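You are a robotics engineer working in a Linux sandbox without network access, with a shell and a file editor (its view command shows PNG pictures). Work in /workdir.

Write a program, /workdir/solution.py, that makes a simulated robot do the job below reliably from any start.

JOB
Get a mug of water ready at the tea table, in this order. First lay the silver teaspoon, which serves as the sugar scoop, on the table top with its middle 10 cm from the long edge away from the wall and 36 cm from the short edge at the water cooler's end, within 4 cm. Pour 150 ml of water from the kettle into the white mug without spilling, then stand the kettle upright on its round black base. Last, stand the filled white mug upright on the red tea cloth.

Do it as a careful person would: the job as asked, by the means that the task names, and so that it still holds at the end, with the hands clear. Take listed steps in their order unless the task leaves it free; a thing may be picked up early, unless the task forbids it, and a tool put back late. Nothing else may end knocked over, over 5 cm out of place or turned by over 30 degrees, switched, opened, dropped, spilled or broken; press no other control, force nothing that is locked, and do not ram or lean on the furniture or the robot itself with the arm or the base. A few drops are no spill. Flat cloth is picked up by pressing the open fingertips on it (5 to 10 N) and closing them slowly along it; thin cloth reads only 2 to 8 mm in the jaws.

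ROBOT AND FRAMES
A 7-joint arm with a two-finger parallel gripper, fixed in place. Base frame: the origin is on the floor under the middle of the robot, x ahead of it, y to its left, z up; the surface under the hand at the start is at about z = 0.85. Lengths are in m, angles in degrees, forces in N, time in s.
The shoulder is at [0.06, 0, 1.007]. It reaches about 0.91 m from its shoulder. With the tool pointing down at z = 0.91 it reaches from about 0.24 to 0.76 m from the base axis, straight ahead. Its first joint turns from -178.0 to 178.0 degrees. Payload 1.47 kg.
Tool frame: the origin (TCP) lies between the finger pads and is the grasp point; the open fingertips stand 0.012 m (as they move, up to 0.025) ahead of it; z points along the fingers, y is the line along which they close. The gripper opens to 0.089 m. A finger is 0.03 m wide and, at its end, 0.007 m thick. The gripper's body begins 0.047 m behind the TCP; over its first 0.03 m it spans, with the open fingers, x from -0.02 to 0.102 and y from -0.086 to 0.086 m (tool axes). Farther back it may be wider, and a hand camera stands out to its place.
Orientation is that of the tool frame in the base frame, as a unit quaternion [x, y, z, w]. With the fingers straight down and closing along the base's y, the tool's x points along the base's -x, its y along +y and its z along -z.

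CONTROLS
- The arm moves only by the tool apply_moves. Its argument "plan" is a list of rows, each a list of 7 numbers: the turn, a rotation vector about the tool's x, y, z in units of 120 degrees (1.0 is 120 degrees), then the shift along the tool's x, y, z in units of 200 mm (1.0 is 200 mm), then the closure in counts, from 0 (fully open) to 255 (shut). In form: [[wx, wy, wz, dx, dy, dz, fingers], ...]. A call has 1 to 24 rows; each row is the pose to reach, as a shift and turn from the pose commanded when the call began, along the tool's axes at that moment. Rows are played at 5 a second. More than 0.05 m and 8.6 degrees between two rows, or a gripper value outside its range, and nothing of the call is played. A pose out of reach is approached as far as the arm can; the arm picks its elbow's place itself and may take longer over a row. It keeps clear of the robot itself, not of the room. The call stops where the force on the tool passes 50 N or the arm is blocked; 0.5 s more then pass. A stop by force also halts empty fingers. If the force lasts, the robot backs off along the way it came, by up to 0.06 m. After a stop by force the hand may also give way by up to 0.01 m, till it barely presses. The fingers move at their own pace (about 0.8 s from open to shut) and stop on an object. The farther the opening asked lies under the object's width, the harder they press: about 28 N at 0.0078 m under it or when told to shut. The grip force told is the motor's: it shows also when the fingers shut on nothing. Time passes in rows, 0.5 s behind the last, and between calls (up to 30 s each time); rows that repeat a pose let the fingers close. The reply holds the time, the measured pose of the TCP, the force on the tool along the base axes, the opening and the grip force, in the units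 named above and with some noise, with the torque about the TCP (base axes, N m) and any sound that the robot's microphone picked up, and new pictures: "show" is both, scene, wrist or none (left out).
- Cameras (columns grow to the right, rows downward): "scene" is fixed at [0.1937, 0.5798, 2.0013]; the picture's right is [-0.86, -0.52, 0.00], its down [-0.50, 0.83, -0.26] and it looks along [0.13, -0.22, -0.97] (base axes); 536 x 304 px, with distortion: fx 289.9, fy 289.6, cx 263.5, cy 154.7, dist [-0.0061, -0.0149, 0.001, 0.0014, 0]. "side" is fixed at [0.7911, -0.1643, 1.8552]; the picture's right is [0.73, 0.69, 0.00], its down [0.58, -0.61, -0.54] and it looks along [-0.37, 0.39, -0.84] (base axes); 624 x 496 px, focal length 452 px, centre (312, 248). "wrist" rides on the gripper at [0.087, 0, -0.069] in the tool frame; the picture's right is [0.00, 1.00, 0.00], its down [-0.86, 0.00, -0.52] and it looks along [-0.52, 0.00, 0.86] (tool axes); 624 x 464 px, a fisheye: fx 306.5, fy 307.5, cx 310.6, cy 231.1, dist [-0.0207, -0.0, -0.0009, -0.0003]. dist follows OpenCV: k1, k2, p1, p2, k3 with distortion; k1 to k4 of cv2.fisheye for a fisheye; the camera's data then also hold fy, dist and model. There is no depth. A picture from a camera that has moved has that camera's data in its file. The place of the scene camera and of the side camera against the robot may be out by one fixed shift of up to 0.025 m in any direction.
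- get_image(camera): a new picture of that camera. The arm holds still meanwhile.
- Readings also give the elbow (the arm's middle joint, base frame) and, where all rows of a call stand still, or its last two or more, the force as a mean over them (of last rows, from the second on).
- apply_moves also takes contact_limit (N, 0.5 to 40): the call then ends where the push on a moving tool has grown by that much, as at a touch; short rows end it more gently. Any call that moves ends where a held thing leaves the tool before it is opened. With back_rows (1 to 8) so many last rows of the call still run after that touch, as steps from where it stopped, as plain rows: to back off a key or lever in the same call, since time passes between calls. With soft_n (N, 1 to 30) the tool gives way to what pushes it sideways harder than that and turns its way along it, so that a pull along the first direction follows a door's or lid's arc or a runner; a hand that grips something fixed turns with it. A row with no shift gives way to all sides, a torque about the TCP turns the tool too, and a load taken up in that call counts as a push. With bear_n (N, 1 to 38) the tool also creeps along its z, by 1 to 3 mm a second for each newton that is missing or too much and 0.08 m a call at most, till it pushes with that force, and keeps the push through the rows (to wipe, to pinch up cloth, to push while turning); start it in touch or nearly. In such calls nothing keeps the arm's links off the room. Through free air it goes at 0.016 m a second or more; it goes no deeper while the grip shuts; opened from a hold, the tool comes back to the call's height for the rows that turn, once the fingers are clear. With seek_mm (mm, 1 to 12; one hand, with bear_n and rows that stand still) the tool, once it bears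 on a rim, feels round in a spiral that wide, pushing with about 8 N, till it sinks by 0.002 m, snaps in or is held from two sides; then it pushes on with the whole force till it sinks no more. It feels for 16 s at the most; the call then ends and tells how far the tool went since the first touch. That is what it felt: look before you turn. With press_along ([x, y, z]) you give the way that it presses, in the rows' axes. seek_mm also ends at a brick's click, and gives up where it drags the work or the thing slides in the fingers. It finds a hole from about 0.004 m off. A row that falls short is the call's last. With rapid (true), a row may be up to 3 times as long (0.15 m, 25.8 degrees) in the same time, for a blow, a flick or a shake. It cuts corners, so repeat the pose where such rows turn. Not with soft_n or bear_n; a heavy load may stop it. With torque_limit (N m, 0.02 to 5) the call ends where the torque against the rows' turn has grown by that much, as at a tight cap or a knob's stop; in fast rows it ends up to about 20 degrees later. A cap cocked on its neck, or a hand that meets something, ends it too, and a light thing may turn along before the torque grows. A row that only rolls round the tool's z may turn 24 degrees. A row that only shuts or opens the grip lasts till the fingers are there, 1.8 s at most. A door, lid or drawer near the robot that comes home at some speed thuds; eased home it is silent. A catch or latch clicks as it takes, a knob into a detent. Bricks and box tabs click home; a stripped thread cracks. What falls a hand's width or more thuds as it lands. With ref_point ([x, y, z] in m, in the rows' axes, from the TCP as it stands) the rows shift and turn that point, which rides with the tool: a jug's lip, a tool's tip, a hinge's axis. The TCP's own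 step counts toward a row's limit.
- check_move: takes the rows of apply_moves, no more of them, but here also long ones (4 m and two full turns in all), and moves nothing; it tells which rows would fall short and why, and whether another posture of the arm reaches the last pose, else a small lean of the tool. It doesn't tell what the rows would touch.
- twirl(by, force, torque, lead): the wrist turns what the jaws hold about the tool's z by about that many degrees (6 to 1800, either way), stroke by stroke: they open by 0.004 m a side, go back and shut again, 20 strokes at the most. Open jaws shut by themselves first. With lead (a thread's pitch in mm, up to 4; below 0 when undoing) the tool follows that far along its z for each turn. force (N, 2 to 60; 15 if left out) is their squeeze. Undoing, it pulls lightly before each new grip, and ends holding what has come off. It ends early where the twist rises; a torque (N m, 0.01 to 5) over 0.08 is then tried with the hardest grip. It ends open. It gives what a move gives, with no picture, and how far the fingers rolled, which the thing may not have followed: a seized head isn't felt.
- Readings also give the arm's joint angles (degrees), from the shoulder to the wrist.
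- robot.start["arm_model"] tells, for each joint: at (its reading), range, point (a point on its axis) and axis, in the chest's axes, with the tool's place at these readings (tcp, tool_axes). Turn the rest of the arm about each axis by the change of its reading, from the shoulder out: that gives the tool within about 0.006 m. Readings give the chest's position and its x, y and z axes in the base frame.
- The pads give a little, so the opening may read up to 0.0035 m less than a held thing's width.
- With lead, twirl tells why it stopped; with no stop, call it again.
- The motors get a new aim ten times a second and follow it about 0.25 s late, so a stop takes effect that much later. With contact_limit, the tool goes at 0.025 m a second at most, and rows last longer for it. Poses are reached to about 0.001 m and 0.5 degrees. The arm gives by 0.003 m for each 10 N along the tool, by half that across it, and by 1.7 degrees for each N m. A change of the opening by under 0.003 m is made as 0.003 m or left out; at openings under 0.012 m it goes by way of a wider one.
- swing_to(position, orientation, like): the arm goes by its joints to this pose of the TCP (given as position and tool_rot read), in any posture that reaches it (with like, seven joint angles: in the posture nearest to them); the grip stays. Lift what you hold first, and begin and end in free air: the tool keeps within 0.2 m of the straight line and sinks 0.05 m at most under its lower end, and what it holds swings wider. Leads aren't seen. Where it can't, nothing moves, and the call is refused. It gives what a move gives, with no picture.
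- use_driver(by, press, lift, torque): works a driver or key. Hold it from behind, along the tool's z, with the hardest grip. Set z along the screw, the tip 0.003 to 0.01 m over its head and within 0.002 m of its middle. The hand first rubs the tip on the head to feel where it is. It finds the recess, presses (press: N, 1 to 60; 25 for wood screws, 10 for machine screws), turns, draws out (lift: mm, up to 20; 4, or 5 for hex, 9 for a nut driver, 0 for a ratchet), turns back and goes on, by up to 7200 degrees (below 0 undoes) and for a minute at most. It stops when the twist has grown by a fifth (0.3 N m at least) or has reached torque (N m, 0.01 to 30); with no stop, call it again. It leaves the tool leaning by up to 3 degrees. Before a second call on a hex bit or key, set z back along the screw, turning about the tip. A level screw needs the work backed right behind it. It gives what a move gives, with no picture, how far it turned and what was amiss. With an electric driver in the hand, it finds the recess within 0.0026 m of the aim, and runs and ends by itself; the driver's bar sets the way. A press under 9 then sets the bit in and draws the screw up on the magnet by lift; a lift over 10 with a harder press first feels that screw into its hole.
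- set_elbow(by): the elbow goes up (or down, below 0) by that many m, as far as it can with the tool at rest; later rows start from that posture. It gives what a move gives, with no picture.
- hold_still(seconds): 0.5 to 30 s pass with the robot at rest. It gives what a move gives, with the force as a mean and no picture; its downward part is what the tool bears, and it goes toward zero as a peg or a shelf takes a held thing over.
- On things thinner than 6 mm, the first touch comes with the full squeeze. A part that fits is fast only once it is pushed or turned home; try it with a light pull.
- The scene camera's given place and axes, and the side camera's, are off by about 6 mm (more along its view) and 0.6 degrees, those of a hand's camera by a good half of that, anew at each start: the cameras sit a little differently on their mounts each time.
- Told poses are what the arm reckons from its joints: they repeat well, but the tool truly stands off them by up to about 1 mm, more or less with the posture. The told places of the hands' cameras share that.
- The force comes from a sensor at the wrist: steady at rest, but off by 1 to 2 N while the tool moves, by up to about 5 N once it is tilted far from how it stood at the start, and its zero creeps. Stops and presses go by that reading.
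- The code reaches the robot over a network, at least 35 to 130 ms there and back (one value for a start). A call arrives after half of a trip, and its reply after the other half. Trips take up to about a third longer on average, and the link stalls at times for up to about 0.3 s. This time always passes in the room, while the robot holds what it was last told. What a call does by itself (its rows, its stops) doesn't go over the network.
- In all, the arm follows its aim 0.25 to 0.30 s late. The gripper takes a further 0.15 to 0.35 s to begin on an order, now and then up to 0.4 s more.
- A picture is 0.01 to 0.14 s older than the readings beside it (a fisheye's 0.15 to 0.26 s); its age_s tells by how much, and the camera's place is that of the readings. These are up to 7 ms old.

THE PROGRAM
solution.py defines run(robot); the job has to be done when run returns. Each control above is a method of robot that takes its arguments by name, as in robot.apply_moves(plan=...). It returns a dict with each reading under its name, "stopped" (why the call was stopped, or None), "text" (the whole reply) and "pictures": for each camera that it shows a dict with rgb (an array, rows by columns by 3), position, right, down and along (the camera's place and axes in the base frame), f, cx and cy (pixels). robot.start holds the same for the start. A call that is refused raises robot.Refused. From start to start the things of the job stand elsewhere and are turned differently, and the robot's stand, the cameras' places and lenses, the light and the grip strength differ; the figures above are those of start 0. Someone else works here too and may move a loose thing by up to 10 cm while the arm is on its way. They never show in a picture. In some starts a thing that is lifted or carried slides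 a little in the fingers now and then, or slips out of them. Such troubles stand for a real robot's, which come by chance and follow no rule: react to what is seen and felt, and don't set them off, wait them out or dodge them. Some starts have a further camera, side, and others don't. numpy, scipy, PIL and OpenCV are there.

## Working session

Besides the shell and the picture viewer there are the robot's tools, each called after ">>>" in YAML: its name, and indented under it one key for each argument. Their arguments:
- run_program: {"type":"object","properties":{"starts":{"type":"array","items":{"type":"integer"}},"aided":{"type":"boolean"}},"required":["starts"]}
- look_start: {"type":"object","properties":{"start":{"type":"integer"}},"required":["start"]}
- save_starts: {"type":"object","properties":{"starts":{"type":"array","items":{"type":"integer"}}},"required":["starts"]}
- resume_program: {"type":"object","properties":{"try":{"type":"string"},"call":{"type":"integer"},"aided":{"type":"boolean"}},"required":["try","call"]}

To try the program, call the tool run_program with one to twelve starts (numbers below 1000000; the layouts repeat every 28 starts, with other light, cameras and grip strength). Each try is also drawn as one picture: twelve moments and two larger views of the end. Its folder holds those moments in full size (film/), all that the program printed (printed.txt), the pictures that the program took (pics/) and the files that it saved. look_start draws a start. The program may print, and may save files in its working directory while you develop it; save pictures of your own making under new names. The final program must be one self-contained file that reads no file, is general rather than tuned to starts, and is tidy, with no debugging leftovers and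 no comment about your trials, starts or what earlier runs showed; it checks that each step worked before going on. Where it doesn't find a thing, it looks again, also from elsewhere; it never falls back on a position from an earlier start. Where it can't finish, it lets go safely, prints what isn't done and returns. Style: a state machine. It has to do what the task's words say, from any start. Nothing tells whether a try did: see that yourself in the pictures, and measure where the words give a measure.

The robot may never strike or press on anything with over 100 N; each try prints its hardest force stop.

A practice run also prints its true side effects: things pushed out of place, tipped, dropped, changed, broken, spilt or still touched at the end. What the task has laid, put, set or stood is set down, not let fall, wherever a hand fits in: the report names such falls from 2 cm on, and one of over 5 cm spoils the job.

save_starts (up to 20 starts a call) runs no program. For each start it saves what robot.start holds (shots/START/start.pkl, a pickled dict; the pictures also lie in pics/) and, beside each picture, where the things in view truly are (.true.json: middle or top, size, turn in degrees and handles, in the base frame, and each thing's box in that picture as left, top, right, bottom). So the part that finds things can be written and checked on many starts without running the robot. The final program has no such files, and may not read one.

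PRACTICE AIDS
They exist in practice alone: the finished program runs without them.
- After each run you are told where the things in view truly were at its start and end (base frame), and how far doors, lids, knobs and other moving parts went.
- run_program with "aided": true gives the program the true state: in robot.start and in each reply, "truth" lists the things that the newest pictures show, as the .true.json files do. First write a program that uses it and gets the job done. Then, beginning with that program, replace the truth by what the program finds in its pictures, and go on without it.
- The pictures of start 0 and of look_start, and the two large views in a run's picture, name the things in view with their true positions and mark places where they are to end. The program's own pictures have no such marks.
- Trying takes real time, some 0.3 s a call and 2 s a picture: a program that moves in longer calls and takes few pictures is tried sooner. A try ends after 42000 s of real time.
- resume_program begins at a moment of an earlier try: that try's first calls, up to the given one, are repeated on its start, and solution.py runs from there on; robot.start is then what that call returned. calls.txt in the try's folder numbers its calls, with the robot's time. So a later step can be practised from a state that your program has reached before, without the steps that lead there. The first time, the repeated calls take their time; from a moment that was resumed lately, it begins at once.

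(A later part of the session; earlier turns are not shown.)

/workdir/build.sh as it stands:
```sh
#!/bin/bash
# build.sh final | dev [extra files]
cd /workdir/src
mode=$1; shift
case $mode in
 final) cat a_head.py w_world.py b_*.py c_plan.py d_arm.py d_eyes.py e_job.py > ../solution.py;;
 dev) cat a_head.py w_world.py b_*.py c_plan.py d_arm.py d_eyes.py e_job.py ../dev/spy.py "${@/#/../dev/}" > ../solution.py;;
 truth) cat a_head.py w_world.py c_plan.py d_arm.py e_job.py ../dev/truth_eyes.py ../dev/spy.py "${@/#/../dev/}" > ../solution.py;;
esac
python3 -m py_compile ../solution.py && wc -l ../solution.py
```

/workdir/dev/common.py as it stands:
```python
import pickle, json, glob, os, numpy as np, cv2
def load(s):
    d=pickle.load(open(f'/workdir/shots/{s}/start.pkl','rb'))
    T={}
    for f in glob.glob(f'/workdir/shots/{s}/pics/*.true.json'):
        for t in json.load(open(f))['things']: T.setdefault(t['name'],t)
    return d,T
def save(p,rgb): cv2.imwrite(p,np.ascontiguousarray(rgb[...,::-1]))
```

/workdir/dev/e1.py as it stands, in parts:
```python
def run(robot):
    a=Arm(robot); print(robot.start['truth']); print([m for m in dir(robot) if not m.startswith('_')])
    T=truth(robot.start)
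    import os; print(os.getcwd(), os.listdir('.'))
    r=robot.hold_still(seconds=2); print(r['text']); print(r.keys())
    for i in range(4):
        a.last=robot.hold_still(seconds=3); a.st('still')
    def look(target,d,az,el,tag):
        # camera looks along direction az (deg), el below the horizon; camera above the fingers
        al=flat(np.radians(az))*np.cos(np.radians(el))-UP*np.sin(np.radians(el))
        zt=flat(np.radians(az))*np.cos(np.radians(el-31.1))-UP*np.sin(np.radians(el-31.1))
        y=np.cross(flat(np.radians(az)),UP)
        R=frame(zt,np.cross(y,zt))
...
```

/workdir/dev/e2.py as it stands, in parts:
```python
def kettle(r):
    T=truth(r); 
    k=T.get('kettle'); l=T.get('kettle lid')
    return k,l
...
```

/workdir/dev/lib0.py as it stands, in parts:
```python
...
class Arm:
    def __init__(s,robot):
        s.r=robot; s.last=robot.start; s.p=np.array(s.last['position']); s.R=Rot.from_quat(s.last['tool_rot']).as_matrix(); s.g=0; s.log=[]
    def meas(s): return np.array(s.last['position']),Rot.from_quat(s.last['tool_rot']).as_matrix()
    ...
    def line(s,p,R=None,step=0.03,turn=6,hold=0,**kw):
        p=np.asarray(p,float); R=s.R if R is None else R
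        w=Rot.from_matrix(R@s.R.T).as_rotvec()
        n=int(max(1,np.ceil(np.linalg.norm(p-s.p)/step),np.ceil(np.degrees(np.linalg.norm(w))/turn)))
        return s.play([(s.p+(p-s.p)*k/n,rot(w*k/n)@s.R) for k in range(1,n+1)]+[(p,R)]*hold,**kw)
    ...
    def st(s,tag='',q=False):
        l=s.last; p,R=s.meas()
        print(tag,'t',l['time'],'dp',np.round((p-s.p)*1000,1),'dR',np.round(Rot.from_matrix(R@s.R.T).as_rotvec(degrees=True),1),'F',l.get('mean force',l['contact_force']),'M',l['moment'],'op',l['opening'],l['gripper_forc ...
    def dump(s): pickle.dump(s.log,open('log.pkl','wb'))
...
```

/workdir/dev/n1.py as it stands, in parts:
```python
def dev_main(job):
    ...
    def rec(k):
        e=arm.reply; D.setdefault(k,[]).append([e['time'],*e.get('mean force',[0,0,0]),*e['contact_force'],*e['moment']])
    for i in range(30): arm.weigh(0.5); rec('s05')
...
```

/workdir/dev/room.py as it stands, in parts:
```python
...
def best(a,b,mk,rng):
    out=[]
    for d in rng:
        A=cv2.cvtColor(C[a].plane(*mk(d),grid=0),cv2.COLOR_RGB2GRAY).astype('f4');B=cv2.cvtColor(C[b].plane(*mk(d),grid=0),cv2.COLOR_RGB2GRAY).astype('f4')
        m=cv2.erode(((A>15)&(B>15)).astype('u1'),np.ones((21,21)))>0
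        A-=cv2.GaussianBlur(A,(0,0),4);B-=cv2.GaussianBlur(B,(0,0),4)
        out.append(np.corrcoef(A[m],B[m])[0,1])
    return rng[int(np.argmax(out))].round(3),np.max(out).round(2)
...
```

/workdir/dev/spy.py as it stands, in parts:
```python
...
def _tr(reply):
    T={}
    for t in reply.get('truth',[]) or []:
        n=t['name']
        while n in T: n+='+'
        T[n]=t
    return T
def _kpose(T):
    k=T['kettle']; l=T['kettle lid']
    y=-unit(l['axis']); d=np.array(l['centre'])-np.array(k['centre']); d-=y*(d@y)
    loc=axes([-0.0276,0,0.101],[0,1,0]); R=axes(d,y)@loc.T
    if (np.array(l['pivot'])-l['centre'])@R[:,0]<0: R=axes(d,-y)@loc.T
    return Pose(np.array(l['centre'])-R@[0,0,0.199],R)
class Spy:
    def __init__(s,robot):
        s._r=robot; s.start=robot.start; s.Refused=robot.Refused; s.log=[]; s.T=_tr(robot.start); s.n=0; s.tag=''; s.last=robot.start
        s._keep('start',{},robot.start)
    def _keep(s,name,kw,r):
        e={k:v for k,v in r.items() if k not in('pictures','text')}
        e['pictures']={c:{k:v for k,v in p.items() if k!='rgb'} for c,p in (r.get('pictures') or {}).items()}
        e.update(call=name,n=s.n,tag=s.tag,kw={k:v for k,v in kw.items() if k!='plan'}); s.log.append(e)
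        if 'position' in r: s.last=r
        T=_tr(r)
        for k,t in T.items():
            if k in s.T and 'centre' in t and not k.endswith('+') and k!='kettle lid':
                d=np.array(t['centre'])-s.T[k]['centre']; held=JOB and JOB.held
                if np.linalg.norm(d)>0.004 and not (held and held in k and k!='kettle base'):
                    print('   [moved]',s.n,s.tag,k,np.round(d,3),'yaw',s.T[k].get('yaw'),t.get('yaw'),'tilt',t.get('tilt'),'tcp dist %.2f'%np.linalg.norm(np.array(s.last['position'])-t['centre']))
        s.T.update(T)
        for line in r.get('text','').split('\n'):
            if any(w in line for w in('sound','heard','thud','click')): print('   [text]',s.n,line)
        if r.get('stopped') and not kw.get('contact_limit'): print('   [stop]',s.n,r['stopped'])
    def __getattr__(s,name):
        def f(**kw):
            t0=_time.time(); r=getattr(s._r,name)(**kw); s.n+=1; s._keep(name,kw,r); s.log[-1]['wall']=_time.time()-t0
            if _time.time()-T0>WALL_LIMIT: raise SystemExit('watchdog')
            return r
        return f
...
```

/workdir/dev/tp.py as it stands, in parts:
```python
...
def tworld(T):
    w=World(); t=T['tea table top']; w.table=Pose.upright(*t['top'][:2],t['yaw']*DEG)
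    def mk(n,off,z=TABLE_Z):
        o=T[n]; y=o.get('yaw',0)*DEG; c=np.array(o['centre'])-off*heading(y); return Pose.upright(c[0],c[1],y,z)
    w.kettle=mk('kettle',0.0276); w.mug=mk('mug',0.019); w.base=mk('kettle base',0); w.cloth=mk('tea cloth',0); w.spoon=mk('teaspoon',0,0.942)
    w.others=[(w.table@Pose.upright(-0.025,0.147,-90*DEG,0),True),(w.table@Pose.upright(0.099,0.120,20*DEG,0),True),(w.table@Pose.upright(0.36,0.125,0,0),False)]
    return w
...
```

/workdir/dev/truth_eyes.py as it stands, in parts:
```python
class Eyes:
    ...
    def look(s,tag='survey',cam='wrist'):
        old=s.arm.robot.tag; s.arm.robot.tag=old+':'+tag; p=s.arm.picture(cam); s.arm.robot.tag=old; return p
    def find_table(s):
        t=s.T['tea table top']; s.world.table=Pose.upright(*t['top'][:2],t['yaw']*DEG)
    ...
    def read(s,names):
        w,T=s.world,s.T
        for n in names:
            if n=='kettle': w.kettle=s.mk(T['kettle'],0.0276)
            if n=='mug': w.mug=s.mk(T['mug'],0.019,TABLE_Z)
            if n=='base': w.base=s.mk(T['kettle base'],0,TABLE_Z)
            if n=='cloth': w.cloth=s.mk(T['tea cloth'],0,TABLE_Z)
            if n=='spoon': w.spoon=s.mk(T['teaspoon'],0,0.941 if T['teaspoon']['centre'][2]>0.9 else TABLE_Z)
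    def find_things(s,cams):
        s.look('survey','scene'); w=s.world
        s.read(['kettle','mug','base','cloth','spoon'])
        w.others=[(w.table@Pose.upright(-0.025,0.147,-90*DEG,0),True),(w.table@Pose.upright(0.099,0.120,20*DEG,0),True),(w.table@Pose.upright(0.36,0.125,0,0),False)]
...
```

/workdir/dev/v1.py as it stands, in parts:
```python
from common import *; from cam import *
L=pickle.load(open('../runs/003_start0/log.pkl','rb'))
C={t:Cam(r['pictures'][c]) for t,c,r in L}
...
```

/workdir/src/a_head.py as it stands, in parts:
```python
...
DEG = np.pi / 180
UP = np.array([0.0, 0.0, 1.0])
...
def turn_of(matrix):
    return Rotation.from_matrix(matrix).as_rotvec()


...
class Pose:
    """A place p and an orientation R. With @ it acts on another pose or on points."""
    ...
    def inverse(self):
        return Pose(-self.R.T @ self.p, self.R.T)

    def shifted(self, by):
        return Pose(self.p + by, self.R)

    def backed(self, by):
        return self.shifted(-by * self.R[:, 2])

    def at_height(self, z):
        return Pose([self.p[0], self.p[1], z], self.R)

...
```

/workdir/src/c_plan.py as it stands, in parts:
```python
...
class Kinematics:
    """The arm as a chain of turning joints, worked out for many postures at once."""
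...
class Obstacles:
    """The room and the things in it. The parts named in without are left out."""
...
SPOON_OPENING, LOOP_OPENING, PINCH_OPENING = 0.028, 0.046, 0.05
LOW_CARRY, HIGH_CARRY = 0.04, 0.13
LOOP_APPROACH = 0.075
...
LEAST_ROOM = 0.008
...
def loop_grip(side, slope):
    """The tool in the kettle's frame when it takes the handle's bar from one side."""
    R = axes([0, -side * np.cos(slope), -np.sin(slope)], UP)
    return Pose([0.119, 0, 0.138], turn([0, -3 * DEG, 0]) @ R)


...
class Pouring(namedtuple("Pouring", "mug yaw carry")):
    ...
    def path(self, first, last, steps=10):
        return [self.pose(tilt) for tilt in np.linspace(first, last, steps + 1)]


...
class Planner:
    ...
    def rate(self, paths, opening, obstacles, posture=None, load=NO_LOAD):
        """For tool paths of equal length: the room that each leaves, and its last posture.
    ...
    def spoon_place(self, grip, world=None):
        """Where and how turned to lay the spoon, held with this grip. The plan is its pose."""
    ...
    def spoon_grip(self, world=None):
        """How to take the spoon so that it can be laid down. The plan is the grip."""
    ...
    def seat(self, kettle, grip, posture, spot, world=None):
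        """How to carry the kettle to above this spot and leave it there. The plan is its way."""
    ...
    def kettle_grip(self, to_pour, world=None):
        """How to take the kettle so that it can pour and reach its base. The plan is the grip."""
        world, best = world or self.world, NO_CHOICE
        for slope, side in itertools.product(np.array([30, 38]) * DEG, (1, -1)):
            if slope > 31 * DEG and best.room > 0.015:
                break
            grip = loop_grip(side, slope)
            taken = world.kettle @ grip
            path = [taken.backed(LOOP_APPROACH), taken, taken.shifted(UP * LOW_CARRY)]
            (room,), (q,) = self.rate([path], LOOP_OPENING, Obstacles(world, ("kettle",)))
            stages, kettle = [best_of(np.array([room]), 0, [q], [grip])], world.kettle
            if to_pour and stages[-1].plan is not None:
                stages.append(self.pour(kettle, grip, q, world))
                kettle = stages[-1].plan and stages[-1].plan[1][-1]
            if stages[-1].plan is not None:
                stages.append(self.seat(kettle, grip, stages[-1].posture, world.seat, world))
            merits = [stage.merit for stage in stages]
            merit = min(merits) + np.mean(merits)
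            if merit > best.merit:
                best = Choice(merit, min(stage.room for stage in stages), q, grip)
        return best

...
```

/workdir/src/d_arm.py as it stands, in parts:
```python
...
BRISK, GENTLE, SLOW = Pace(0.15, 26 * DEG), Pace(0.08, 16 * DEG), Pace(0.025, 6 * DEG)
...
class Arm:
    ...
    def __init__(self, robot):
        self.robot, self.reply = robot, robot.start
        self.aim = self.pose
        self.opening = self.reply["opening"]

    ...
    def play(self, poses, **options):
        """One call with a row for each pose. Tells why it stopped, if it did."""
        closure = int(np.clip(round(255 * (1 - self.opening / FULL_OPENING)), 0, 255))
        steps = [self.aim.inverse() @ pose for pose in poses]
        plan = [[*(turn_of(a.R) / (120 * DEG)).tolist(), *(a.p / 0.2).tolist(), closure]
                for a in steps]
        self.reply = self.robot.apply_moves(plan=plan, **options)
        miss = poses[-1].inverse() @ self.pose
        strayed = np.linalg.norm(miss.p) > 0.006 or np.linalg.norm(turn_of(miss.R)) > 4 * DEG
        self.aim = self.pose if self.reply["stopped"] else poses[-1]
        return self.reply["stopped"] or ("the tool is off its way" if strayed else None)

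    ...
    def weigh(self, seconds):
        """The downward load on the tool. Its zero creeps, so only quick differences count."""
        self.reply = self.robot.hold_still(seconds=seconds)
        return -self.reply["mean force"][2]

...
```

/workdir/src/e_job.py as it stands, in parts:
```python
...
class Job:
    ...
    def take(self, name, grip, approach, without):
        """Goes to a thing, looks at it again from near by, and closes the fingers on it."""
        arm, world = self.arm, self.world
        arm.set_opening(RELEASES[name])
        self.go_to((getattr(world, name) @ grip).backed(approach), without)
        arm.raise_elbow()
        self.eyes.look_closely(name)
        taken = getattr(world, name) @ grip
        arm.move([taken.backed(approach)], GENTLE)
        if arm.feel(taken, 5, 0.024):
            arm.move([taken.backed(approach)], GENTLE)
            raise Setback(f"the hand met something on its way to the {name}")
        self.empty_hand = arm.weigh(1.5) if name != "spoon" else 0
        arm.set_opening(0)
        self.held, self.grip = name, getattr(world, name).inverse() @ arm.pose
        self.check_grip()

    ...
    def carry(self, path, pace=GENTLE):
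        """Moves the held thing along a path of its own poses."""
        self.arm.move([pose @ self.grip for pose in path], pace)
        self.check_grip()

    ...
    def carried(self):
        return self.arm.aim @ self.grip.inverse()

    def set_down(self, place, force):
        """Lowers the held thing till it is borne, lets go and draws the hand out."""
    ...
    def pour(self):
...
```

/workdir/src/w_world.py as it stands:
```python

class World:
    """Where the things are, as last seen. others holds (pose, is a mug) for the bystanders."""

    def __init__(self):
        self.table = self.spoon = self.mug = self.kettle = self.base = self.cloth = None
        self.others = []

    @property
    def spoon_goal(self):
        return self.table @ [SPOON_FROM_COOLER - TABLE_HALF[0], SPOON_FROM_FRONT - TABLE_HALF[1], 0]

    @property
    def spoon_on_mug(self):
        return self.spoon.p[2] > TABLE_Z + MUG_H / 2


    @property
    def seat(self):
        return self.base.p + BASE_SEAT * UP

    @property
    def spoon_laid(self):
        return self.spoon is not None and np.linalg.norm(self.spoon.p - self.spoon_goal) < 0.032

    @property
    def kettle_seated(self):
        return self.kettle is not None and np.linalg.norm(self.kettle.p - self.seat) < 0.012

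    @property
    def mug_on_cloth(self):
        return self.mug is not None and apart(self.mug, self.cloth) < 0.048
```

View /workdir/dev/sheet.png

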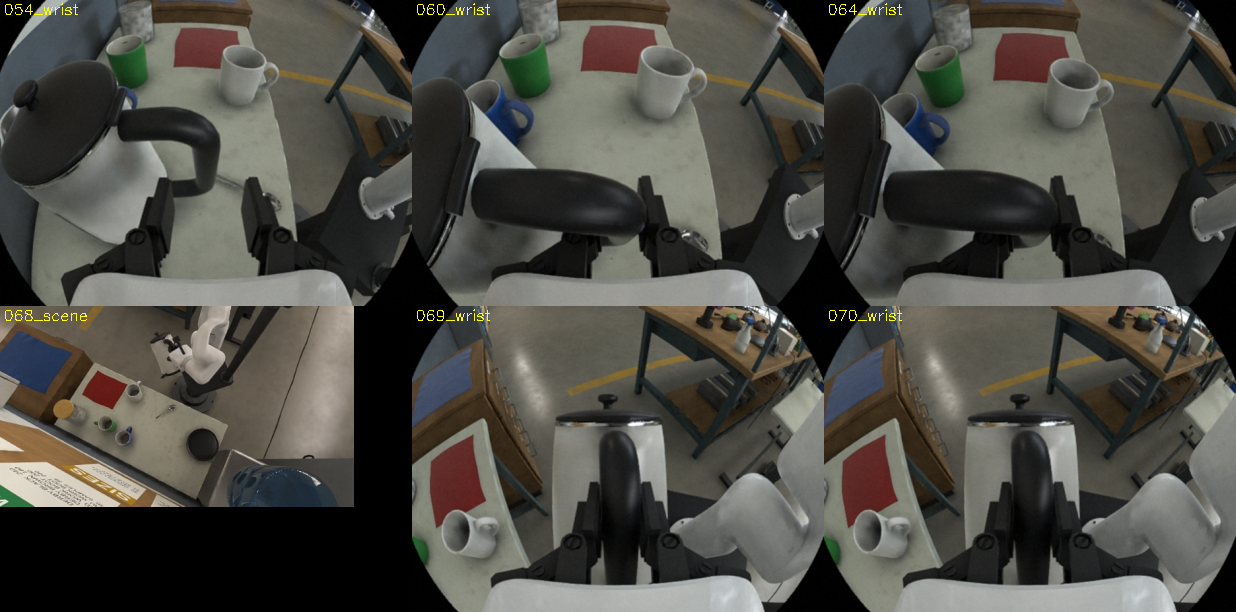

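```bash
cd /workdir/dev; cat > ih.py <<'E'
import pickle,sys,numpy as np
from common import *
exec(open('/workdir/src/a_head.py').read())
src=open('spy.py').read(); exec(src[src.index('def _tr'):src.index('class Spy')])
def pose_in(r): return Pose(r['position'],Rotation.from_quat(r['tool_rot']).as_matrix())
for d in sys.argv[1:]:
    L=pickle.load(open(d+'/log.pkl','rb')); print('==',d); g0=None
    for e in L:
        if 'position' in e: last=e
        T=_tr(e)
        if e['tag'].endswith(':grip'): g0=_kpose(T).inverse()@pose_in(last); print('tool z in kettle',np.round(g0.R[:,2],2),np.round(g0.p,3))
        if g0 is not None and 'position' in e and e['opening']<0.035:
            m=np.array(e['moment']); R=pose_in(e).R
            s=''
            if 'kettle' in T and 'kettle lid' in T:
                g=_kpose(T).inverse()@pose_in(e); s=str(np.round((g.p-g0.p)*1000))+str(np.round(turn_of(g0.R@g.R.T)/DEG,1))
            if e['call']!='hold_still': print(e['n'],e['tag'],e['time'],'z %.3f'%e['position'][2],'F',e['contact_force'][2],'M_k',np.round(g0.R@R.T@m,2),e['opening'],e['gripper_force'],s)
E
python3 ih.py ../data/013_start{72,76,63,69} | cut -c1-140 | awk 'NR<110'
```

```text
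== ../data/013_start72
tool z in kettle [ 0.04  0.86 -0.5 ] [ 0.118 -0.003  0.137]
38 take_kettle 73.8 z 1.013 F -13.8 M_k [ 0.05 -1.38 -0.04] 0.0244 27.5 [0. 2. 1.][-1.6 -2.6  2. ]
41 pour 81.0 z 1.120 F -13.4 M_k [-0.15 -1.21 -0.08] 0.0328 28.2 [ 1.  2. -2.][ -8.7 -16.6  -9.3]
42 pour 85.8 z 1.118 F -13.8 M_k [-0.12 -1.24 -0.01] 0.0323 27.6 [0. 2. 0.][ -8.4 -15.7 -10. ]
43 pour 90.6 z 1.118 F -13.7 M_k [-0.18 -1.27  0.02] 0.0304 27.4 [ 1.  2. -0.][ -8.3 -13.7 -11.2]
48 pour 98.2 z 1.155 F -13.4 M_k [-0.16 -0.57  0.11] 0.0228 28.2 [ 1. -1.  4.][-15.6  -1.8 -16.1]
51 pour 106.2 z 1.121 F -13.5 M_k [-0.26 -1.36  0.32] 0.0239 28.0 [ 0. -2.  3.][-20.9  -4.2  -9.9]
54 seat_kettle 112.1 z 1.125 F -13.5 M_k [-0.25 -1.27  0.37] 0.0265 28.0 [ 1. -2.  4.][-22.4  -7.5  -8.4]
55 seat_kettle 117.3 z 1.123 F -13.3 M_k [-0.24 -1.31  0.38] 0.0267 27.8 [ 0. -1.  4.][-24.3  -7.5  -6.9]
56 seat_kettle 119.3 z 1.034 F -13.5 M_k [-0.23 -1.26  0.43] 0.0267 28.0 [ 0. -1.  4.][-24.3  -7.5  -6.9]
58 seat_kettle 121.3 z 1.021 F -13.0 M_k [-0.21 -1.18  0.55] 0.0267 27.7 [-0. -0.  3.][-26.   -8.   -4.7]
59 seat_kettle 124.0 z 1.007 F -7.7 M_k [-0.12 -0.92  0.42] 0.0267 27.8 [-0. -2.  4.][-25.3  -8.   -5.6]
== ../data/013_start76
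tool z in kettle [ 0.03  0.87 -0.5 ] [ 0.119 -0.001  0.138]
46 take_kettle 113.8 z 1.013 F -13.4 M_k [ 0.17 -1.27  0.16] 0.0231 28.3 [-1. -1. -0.][-1.2 -1.   1.5]
49 pour 120.6 z 1.119 F -13.6 M_k [-0.19  0.07  0.2 ] 0.0235 28.2 [ 7. -0.  2.][-36.3 -38.4 -80.5]
50 pour 125.0 z 1.117 F -13.3 M_k [-0.32  0.09  0.27] 0.0235 27.7 [ 7. -0.  2.][-36.6 -38.3 -80.6]
55 pour 133.0 z 1.120 F -14.4 M_k [-0.26 -0.14 -0.1 ] 0.0235 27.1 [-4. -0.  0.][-58.3 -64.1 -76.1]
56 pour 134.6 z 1.118 F -13.7 M_k [-0.35 -0.2  -0.03] 0.0239 27.7 [-3.  1.  0.][-59.  -63.5 -75.5]
57 recover 135.7 z 1.120 F -13.2 M_k [-0.11 -0.13 -0.09] 0.0244 28.0 [-1. -0. -0.][-68.1 -56.4 -66.7]
58 recover 137.1 z 1.121 F -14.6 M_k [-0.23 -0.15  0.01] 0.0239 27.9 [ 2. -1.  2.][-65.8 -65.8 -69.1]
59 recover 138.2 z 1.120 F -16.0 M_k [-0.13 -0.17 -0.22] 0.0239 28.1 [2. 0. 2.][-66.3 -66.  -69.4]
60 recover 139.4 z 1.121 F -15.1 M_k [-0.15 -0.2   0.09] 0.0239 28.3 [ 3. -1.  1.][-66.9 -66.3 -68.4]
61 recover 140.6 z 1.121 F -14.1 M_k [-0.04 -0.2  -0.04] 0.0239 28.0 [3. 0. 2.][-66.3 -66.4 -69.5]
62 recover 141.9 z 1.121 F -15.3 M_k [-0.33  0.01  0.14] 0.0239 27.7 [3. 0. 2.][-66.4 -67.  -69.4]
63 recover 143.2 z 1.121 F -15.6 M_k [-0.19 -0.01 -0.04] 0.0239 27.9 [ 3. -0.  2.][-66.5 -66.6 -69.1]
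64 recover 144.3 z 1.121 F -15.3 M_k [-0.31 -0.21 -0.01] 0.0239 28.1 [ 4. -1.  1.][-66.6 -67.6 -69.1]
65 recover 145.5 z 1.121 F -16.1 M_k [-0.38  0.18  0.02] 0.0239 27.9 [ 3. -0.  2.][-66.6 -67.4 -69.5]
66 recover 146.7 z 1.121 F -15.5 M_k [-0.27 -0.07  0.1 ] 0.0239 27.7 [ 3. -1.  3.][-66.6 -67.4 -69.7]
67 recover 147.9 z 1.121 F -15.9 M_k [-0.15 -0.01 -0.05] 0.0239 27.5 [ 3. -0.  2.][-66.5 -67.5 -69.6]
68 recover 149.1 z 1.121 F -15.5 M_k [-0.28 -0.03  0.13] 0.0239 27.8 [ 3. -0.  3.][-65.8 -67.4 -69.9]
== ../data/013_start63
tool z in kettle [ 0.02 -0.87 -0.5 ] [ 0.118 -0.001  0.137]
40 take_kettle 82.7 z 1.013 F -12.7 M_k [-0.15 -1.37  0.03] 0.0244 27.2 [-0. -1.  2.][ 2.1 -2.8 -2.3]
43 pour 89.4 z 1.119 F -12.7 M_k [-0.21 -1.39 -0.03] 0.0256 26.8 [-0. -1.  1.][ 4.5 -4.4 -4.7]
44 pour 93.1 z 1.119 F -13.5 M_k [-0.15 -1.39 -0.07] 0.0273 27.2 [-0.  3.  3.][ 5.6 -6.8 -1. ]
49 pour 101.1 z 1.156 F -12.9 M_k [-0.04 -0.54  0.  ] 0.0229 27.0 [0. 3. 3.][ 6.4 -0.1 -1.4]
52 pour 107.8 z 1.119 F -12.5 M_k [-0.05 -1.39 -0.11] 0.0235 27.7 [-0.  2.  3.][ 7.9 -1.5 -2.5]
55 seat_kettle 112.7 z 1.121 F -12.6 M_k [-0.1  -1.36 -0.17] 0.0248 26.8 [-1.  2.  4.][ 8.2 -2.6 -3.3]
56 seat_kettle 116.1 z 1.120 F -12.4 M_k [-0.1  -1.23 -0.17] 0.0265 26.6 [-1.  5.  4.][ 8.9 -5.6 -2.3]
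57 seat_kettle 118.1 z 1.031 F -12.3 M_k [ 0.02 -1.3  -0.15] 0.0273 27.2 [0. 7. 5.][10.3 -7.2  0.1]
59 seat_kettle 120.3 z 1.019 F -12.6 M_k [-0.05 -1.36 -0.23] 0.0275 26.8 [-0.  7.  4.][12.1 -7.4 -2.8]
60 seat_kettle 122.7 z 1.008 F -8.8 M_k [-0.08 -0.98 -0.31] 0.0273 26.6 [-1.  8.  4.][11.  -7.4 -1.7]
== ../data/013_start69
tool z in kettle [ 0.04  0.87 -0.5 ] [ 0.118 -0.002  0.138]
60 take_kettle 117.1 z 1.014 F -13.6 M_k [ 0.06 -1.35  0.05] 0.026 24.4 [0. 0. 1.][-2.7 -4.8  2.4]
63 pour 124.9 z 1.119 F -13.5 M_k [ 0.08 -1.41  0.06] 0.028 24.8 [-0.  0. -1.][-4.5 -8.4  5. ]
64 pour 129.7 z 1.119 F -13.6 M_k [ 0.14 -1.31  0.15] 0.028 25.3 [0. 0. 1.][-4.5 -8.   5. ]
69 pour 136.5 z 1.155 F -13.6 M_k [ 0.08 -0.51  0.08] 0.0228 25.1 [-0. -1.  2.][-3.9  0.   4.8]
72 pour 143.3 z 1.119 F -13.6 M_k [ 0.15 -1.36  0.08] 0.026 24.8 [-0. -1.  1.][-4.8 -4.7  6.3]
75 seat_kettle 148.8 z 1.123 F -13.3 M_k [ 0.09 -1.36  0.14] 0.0267 24.6 [-0. -0.  1.][-5.2 -6.1  6.6]
76 seat_kettle 155.6 z 1.117 F -13.6 M_k [ 0.13 -1.37  0.13] 0.0284 24.9 [-1.  0.  1.][-5.7 -8.2  7.5]
77 seat_kettle 159.7 z 1.030 F -13.8 M_k [ 0.19 -1.38  0.13] 0.0288 25.0 [0. 0. 0.][-5.4 -8.8  7.3]
79 seat_kettle 161.5 z 1.016 F -13.5 M_k [ 0.16 -1.41  0.21] 0.0288 24.6 [ 0. -0. -0.][-6.5 -9.3  8.4]
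80 seat_kettle 164.2 z 1.004 F -6.8 M_k [ 0.18 -1.22  0.16] 0.0284 25.1 [-0.  0.  0.][-5.4 -8.8  7.7]
```

```bash
cd /workdir/dev; cat > ts.py <<'E'
from tp import *
for s in range(28):
    d,T=load(s); w=tworld(T); P=Planner(Kinematics(d),w)
    sg=P.spoon_grip()
    w.spoon=P.spoon_place(sg.plan).plan if sg.plan is not None else Pose(w.spoon_goal)
    out='%2d '%s
    for slope in (0,10,20,30):
        r=[]
        for side in (1,-1):
            grip=loop_grip(side,slope*DEG); taken=w.kettle@grip
            (room,),(q,)=P.rate([[taken.backed(LOOP_APPROACH),taken,taken.shifted(UP*LOW_CARRY)]],LOOP_OPENING,Obstacles(w,('kettle',)))
            if room<LEAST_ROOM: r.append('g'); continue
            po=P.pour(w.kettle,grip,q,w)
            if po.plan is None: r.append('p'); continue
            se=P.seat(po.plan[1][-1],grip,po.posture,w.seat,w)
            if se.plan is None: r.append('s'); continue
            r.append('%d%s%s'%(1000*min(room,po.room,se.room),'H' if po.plan[0].carry>0.1 else 'L','H' if se.plan[-1].p[2]>0.95 else 'L'))
        out+=' | %d: %5s %5s'%(slope,*r)
    print(out,flush=True)
E
time python3 ts.py
```

```text
 0  | 0:   9HH     g | 10:  16HH     g | 20:  16LL     g | 30:  16LL   8HL
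 1  | 0:   8HH  13HH | 10:  28HH  25HH | 20:  28HH  28HH | 30:  27HH  28HH
 2  | 0:     p  13LL | 10:     p  12LL | 20:  10LL  11LL | 30:  12LH  11LL
 3  | 0:   8HH     g | 10:  30HH     g | 20:  30HH     g | 30:  29HH     g
 4  | 0:   8HH  13HH | 10:  26HH  24HH | 20:  26HH  25HH | 30:  26HH  26HH
 5  | 0:   8HH  13HH | 10:  25HH  24HH | 20:  25HH  25HH | 30:  25HH  25HH
 6  | 0:   9HH     g | 10:  26HH     g | 20:  26HH     g | 30:  26HH  10LH
 7  | 0:   8HH     g | 10:  31HH     g | 20:  27HH     g | 30:  28HH  17HH
 8  | 0:   9HH  15HL | 10:  12HH  19HH | 20:  21HH  17HH | 30:  16HL  22HH
 9  | 0:   9HH  11LL | 10:  19HH  11LL | 20:  11LL  11LL | 30:  18HL  11LL
10  | 0:   9HH     g | 10:  20HH     g | 20:  23HH   8HL | 30:  17HL  12HL
11  | 0:   9HH     g | 10:  22HH     g | 20:  22HH     g | 30:  24HH  12HL
12  | 0:   9HL     g | 10:  12HL     g | 20:  12HL     g | 30:  13LL  12HH
13  | 0:     g     g | 10:     g     g | 20:     g     g | 30:     g     g
14  | 0:   8HH     g | 10:  25HH     g | 20:  16LL     g | 30:  15LL     g
15  | 0:     g   9HH | 10:     g  13HH | 20:     g  17HH | 30:     g  22HH
16  | 0:     g     g | 10:     g  24HH | 20:     g  24HH | 30:     g  30HH
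17  | 0:   8HL     g | 10:  29HH     g | 20:  26HH     g | 30:  13LL  18HH
18  | 0:     p  12LL | 10:   8HL  12LL | 20:  21HH  11LL | 30:  11LL  11LL
19  | 0:   8HH     g | 10:  25HH     g | 20:  17LL     g | 30:  14LL     g
20  | 0:   9HH  17HL | 10:  25HH  17HL | 20:  22HH  17HL | 30:  10LL  17HL
21  | 0:   8HH     g | 10:  30HH     g | 20:  28HH  11HH | 30:  29HH  26HH
22  | 0:   9HH     g | 10:  23HH     g | 20:  23HH     g | 30:  23HH     g
23  | 0:   9HH     g | 10:  25HH     g | 20:  16LL     g | 30:  15LL     g
24  | 0:   9HH  13HH | 10:  31HH  24HH | 20:  26HH  27HH | 30:  27HH  27HH
25  | 0:   8HH  17HH | 10:  26HH  25HH | 20:  22HH  25HH | 30:  16HL  25HH
26  | 0:     g     g | 10:     g  12LL | 20:     g  13LL | 30:     g  18HH
27  | 0:   8HH     g | 10:  14HH     g | 20:  14HH     g | 30:  16LL     g
real	2m11.951s
user	2m10.971s
sys	0m1.056s
```

```bash
cd /workdir/dev; python3 - <<'E'
import pickle,numpy as np
from scipy.spatial.transform import Rotation as Rot
for s,rng in ((76,range(43,51)),(58,range(62,69))):
    L=pickle.load(open(f'../data/013_start{s}/log.pkl','rb'))
    for i in rng:
        e=L[i]
        if 'position' in e:
            R=Rot.from_quat(e['tool_rot']).as_matrix()
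            print(s,i,e['call'],e['position'],'y_z %.2f z_z %.2f'%tuple(np.degrees(np.arcsin(R[2,1:]))),e['contact_force'],e['moment'],e['stopped'])
d=pickle.load(open('../shots/0/start.pkl','rb')); print(d['arm_model']['range']); print(d['text'][:600])
E
cat > ts2.py <<'E'
from tp import *
for s in (1,3,4,7,21):
    d,T=load(s); w=tworld(T); P=Planner(Kinematics(d),w); w.spoon=Pose(w.spoon_goal)
    for slope in (0,3,6):
        grip=loop_grip(1,slope*DEG); taken=w.kettle@grip
        (room,),(q,)=P.rate([[taken.backed(LOOP_APPROACH),taken,taken.shifted(UP*LOW_CARRY)]],LOOP_OPENING,Obstacles(w,('kettle',)))
        po=P.pour(w.kettle,grip,q,w); se=P.seat(po.plan[1][-1],grip,po.posture,w.seat,w)
        print(s,slope,'%.3f %.3f %.3f'%(room,po.room,se.room),np.round(q/DEG),np.round(po.posture/DEG),np.round(se.posture/DEG),round(po.plan[0].yaw/DEG+45),round(se.plan[-1].yaw/DEG+45))
E
python3 ts2.py
```

```text
76 43 hold_still [0.4031, 0.347, 0.9882] y_z 3.02 z_z -30.14 [-1.5, 0.3, -0.9] [-0.09, -0.17, 0.12] None
76 44 apply_moves [0.4037, 0.3476, 0.9883] y_z 3.26 z_z -30.04 [0.8, 2.8, -0.7] [-0.16, -0.04, 0.17] None
76 46 apply_moves [0.4036, 0.3462, 1.013] y_z 3.13 z_z -29.99 [-1.6, 0.0, -13.4] [-1.02, 0.78, 0.16] None
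76 47 hold_still [0.4034, 0.3464, 1.0129] y_z 3.13 z_z -29.99 [-1.8, -0.1, -13.6] [-1.03, 0.75, 0.19] None
76 49 apply_moves [0.3487, 0.2555, 1.1187] y_z 2.36 z_z -29.26 [-1.4, -0.1, -13.6] [0.19, 0.05, 0.2] None
76 50 apply_moves [0.2433, 0.069, 1.1174] y_z 2.50 z_z -29.03 [-2.0, -0.1, -13.3] [0.33, -0.01, 0.28] None
58 62 apply_moves [0.0154, 0.5429, 1.0299] y_z -2.61 z_z -36.98 [0.0, -0.4, -13.5] [0.78, 1.25, 0.01] None
58 64 apply_moves [0.0161, 0.5429, 1.0157] y_z -1.48 z_z -36.74 [0.0, -0.1, -13.5] [0.75, 1.18, -0.03] None
58 65 apply_moves [0.015, 0.5424, 1.0031] y_z -1.18 z_z -36.63 [0.2, -0.2, -11.7] [0.68, 1.09, -0.02] stopped in row 10: the force on the tool changed by as much as was asked; the commanded pose now lies on the row's line, as far along as the tool got
58 66 apply_moves [0.0144, 0.5436, 1.0046] y_z -1.43 z_z -36.35 [-2.4, 0.5, 0.7] [-0.04, -0.11, -0.15] None
58 67 apply_moves [-0.0118, 0.4886, 1.0467] y_z -1.65 z_z -36.52 [0.0, 0.1, 0.2] [-0.02, 0.01, -0.02] None
58 68 apply_moves [0.1668, 0.3296, 1.2499] y_z -0.47 z_z -48.60 [-0.2, 0.0, 0.2] [0.0, -0.01, -0.03] None
[[-175.0, 175.0], [-116.0, 118.0], [-175.0, 175.0], [-3.0, 181.0], [-175.0, 175.0], [-95.0, 178.0], [-175.0, 175.0]]
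time: 0.0
position: [0.2822, 0.2753, 1.2295]
tool_rot: [0.0, 1.0, -0.001, 0.0]
contact_force: [0.0, 0.0, 0.0]
moment: [0.0, 0.0, 0.0]
opening: 0.0888
gripper_force: 0.1
joint angles: [48.9, -15.5, 1.7, 88.7, 0.4, 106.8, -129.3]
elbow: [0.0412, -0.02, 1.303]
chest position: [-0.0001, 0.0, 1.0069]
chest axes: [[1.0, 0.0002, 0.0], [-0.0002, 1.0, 0.0], [0.0, 0.0, 1.0]]
1 0 0.009 0.028 0.028 [  18.   40.    2.   83.   74.  111. -123.] [  -9.    2.  -19.  121.   49.  136. -138.] [  29.   28.   15.  107.   73.   97. -132.] -105 -75
1 3 0.018 0.028 0.029 [  18.   39.    2.   83.   72.  109. -123.] [  -8.    0.  -20.  121.   48.  134. -137.] [  29.   27.   16.  107.   71.   96. -130.] -105 -75
1 6 0.028 0.028 0.029 [  18.   38.    2.   83.   70.  108. -122.] [  -7.   -1.  -20.  120.   47.  133. -137.] [  29.   26.   16.  107.   69.   94. -129.] -105 -75
3 0 0.009 0.030 0.029 [  27.   35.    3.   91.   79.  101. -124.] [   1.  -17.  -19.  141.   54.  125. -131.] [  36.   34.   16.   99.   77.   92. -128.] -105 -75
3 3 0.018 0.030 0.030 [  28.   34.    3.   91.   77.  100. -123.] [   2.  -18.  -20.  140.   53.  123. -130.] [  36.   32.   16.   99.   75.   91. -127.] -105 -75
3 6 0.028 0.031 0.030 [  28.   33.    3.   91.   75.   98. -122.] [   3.  -20.  -20.  139.   52.  122. -128.] [  37.   31.   16.   99.   73.   89. -126.] -105 -75
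4 0 0.009 0.027 0.022 [  22.   36.    2.   89.   76.  106. -124.] [  -5.   -8.  -20.  132.   50.  131. -135.] [  35.   33.   21.  101.   87.   76. -130.] -105 -90
4 3 0.018 0.027 0.030 [  22.   35.    2.   89.   74.  105. -124.] [  -4.   -9.  -20.  131.   49.  130. -134.] [  37.   43.   16.   82.   72.   92. -121.] -105 -75
4 6 0.028 0.027 0.031 [  23.   34.    2.   89.   72.  103. -123.] [  -3.  -11.  -20.  130.   48.  128. -133.] [  37.   42.   16.   82.   70.   90. -120.] -105 -75
7 0 0.009 0.030 0.030 [  22.   39.    2.   86.   77.  106. -123.] [  -4.   -6.  -19.  130.   52.  130. -135.] [  33.   41.   13.   87.   73.   99. -124.] -105 -75
7 3 0.018 0.030 0.030 [  23.   38.    2.   86.   75.  105. -122.] [  -3.   -8.  -19.  130.   51.  129. -134.] [  33.   40.   13.   87.   71.   97. -124.] -105 -75
7 6 0.028 0.031 0.031 [  23.   37.    2.   85.   73.  103. -122.] [  -2.   -9.  -20.  129.   50.  127. -133.] [  34.   39.   13.   87.   69.   96. -123.] -105 -75
21 0 0.009 0.030 0.030 [  21.   40.    2.   84.   76.  108. -123.] [  -6.   -3.  -19.  127.   51.  132. -136.] [  29.   27.   14.  109.   73.   98. -132.] -105 -75
21 3 0.018 0.030 0.030 [  21.   39.    2.   83.   74.  107. -122.] [  -5.   -4.  -19.  126.   50.  131. -135.] [  29.   26.   15.  109.   71.   96. -131.] -105 -75
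21 6 0.028 0.030 0.030 [  21.   38.    2.   83.   72.  105. -121.] [  -4.   -6.  -20.  125.   49.  129. -134.] [  30.   24.   15.  109.   70.   95. -130.] -105 -75
```

```bash
cd /workdir; python3 - <<'E'
import re
p='src/d_arm.py'; s=open(p).read()
s=s.replace("""        self.aim = self.pose
        self.opening""","""        self.opening""")
s=s.replace("""strayed = np.linalg.norm(miss.p) > 0.006 or np.linalg.norm(turn_of(miss.R)) > 4 * DEG
        self.aim = self.pose if self.reply["stopped"] else poses[-1]
""","""strayed = np.linalg.norm(miss.p) > 0.015 or np.linalg.norm(turn_of(miss.R)) > 5 * DEG
""")
s=s.replace('self.aim','self.pose'); open(p,'w').write(s)
p='src/e_job.py'; s=open(p).read(); s=s.replace('arm.aim','arm.pose'); open(p,'w').write(s)
p='src/c_plan.py'; s=open(p).read()
s=s.replace("np.array([30, 38]) * DEG, (1, -1)):\n            if slope > 31 * DEG and best.room > 0.015:","np.array([7, 14, 25]) * DEG, (1, -1)):\n            if side == 1 and best.room > 0.011:")
open(p,'w').write(s)
p='dev/spy.py'; s=open(p).read()
s=s.replace("if any(w in line for w in('sound','heard','thud','click')): print('   [text]',s.n,line)","if any(w in line for w in('sound','heard','thud','click','short','reach')): print('   [text]',s.n,line[:150])")
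s=s.replace("s.log.append(e)","e['text']=r.get('text','')[:700]; s.log.append(e)")
open(p,'w').write(s)
E
cat > dev/g1.py <<'E'

def dev_main(job):
    arm,w,eyes=job.arm,job.world,job.eyes; rb=arm.robot
    eyes.find_table(); eyes.find_things([]); w.spoon=None
    grip=job.planner.kettle_grip(True).plan
    if grip is None: print('no grip'); return
    rb.tag='take_kettle'
    job.take('kettle',grip,LOOP_APPROACH,()); eyes.look('grip'); g0=_kpose(rb.T).inverse()@arm.pose
    print('slope %.0f side %+.0f'%(np.degrees(-np.arcsin(grip.R[2,2])),-np.sign(grip.R[1,2])))
    out=[]
    def note(tag,pic=False):
        if pic: eyes.look('held')
        g=_kpose(rb.T).inverse()@arm.pose; job.grip=g
        out.append('%s %d,%d,%d'%(tag,*np.round(turn_of(g0.R@g.R.T)/DEG)))
    try:
        job.carry([job.carried.shifted(UP*0.025)],SLOW); arm.weigh(2); note('lift',True)
        rb.tag='pour'
        choice=job.planner.pour(w.kettle,job.grip,arm.posture); pouring,way=choice.plan
        for a in (way[:1],way[1:8],way[8:]): job.carry(a); note('c')
        eyes.look('mug','scene'); note('mug',True)
        job.carry(pouring.path(0,45*DEG)); note('45',True); eyes.look('mug','scene')
        job.carry(pouring.path(45*DEG,0)); note('0',True)
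        rb.tag='seat_kettle'; eyes.look('base','scene')
        way=job.planner.seat(job.carried,job.grip,arm.posture,w.seat).plan
        for a in (way[:8],way[8:]): job.carry(a); note('s')
        place=way[-1].at_height(w.seat[2]); job.carry([place.shifted(UP*0.025)]); note('down',True)
        job.set_down(place,8); eyes.look('after')
        print('seated off',np.round((_kpose(rb.T).p-w.seat)*1000))
    except Exception as e: print('ERR',repr(e))
    print(' | '.join(out))
E
./build.sh truth g1.py
```

```text
1124 ../solution.py
```

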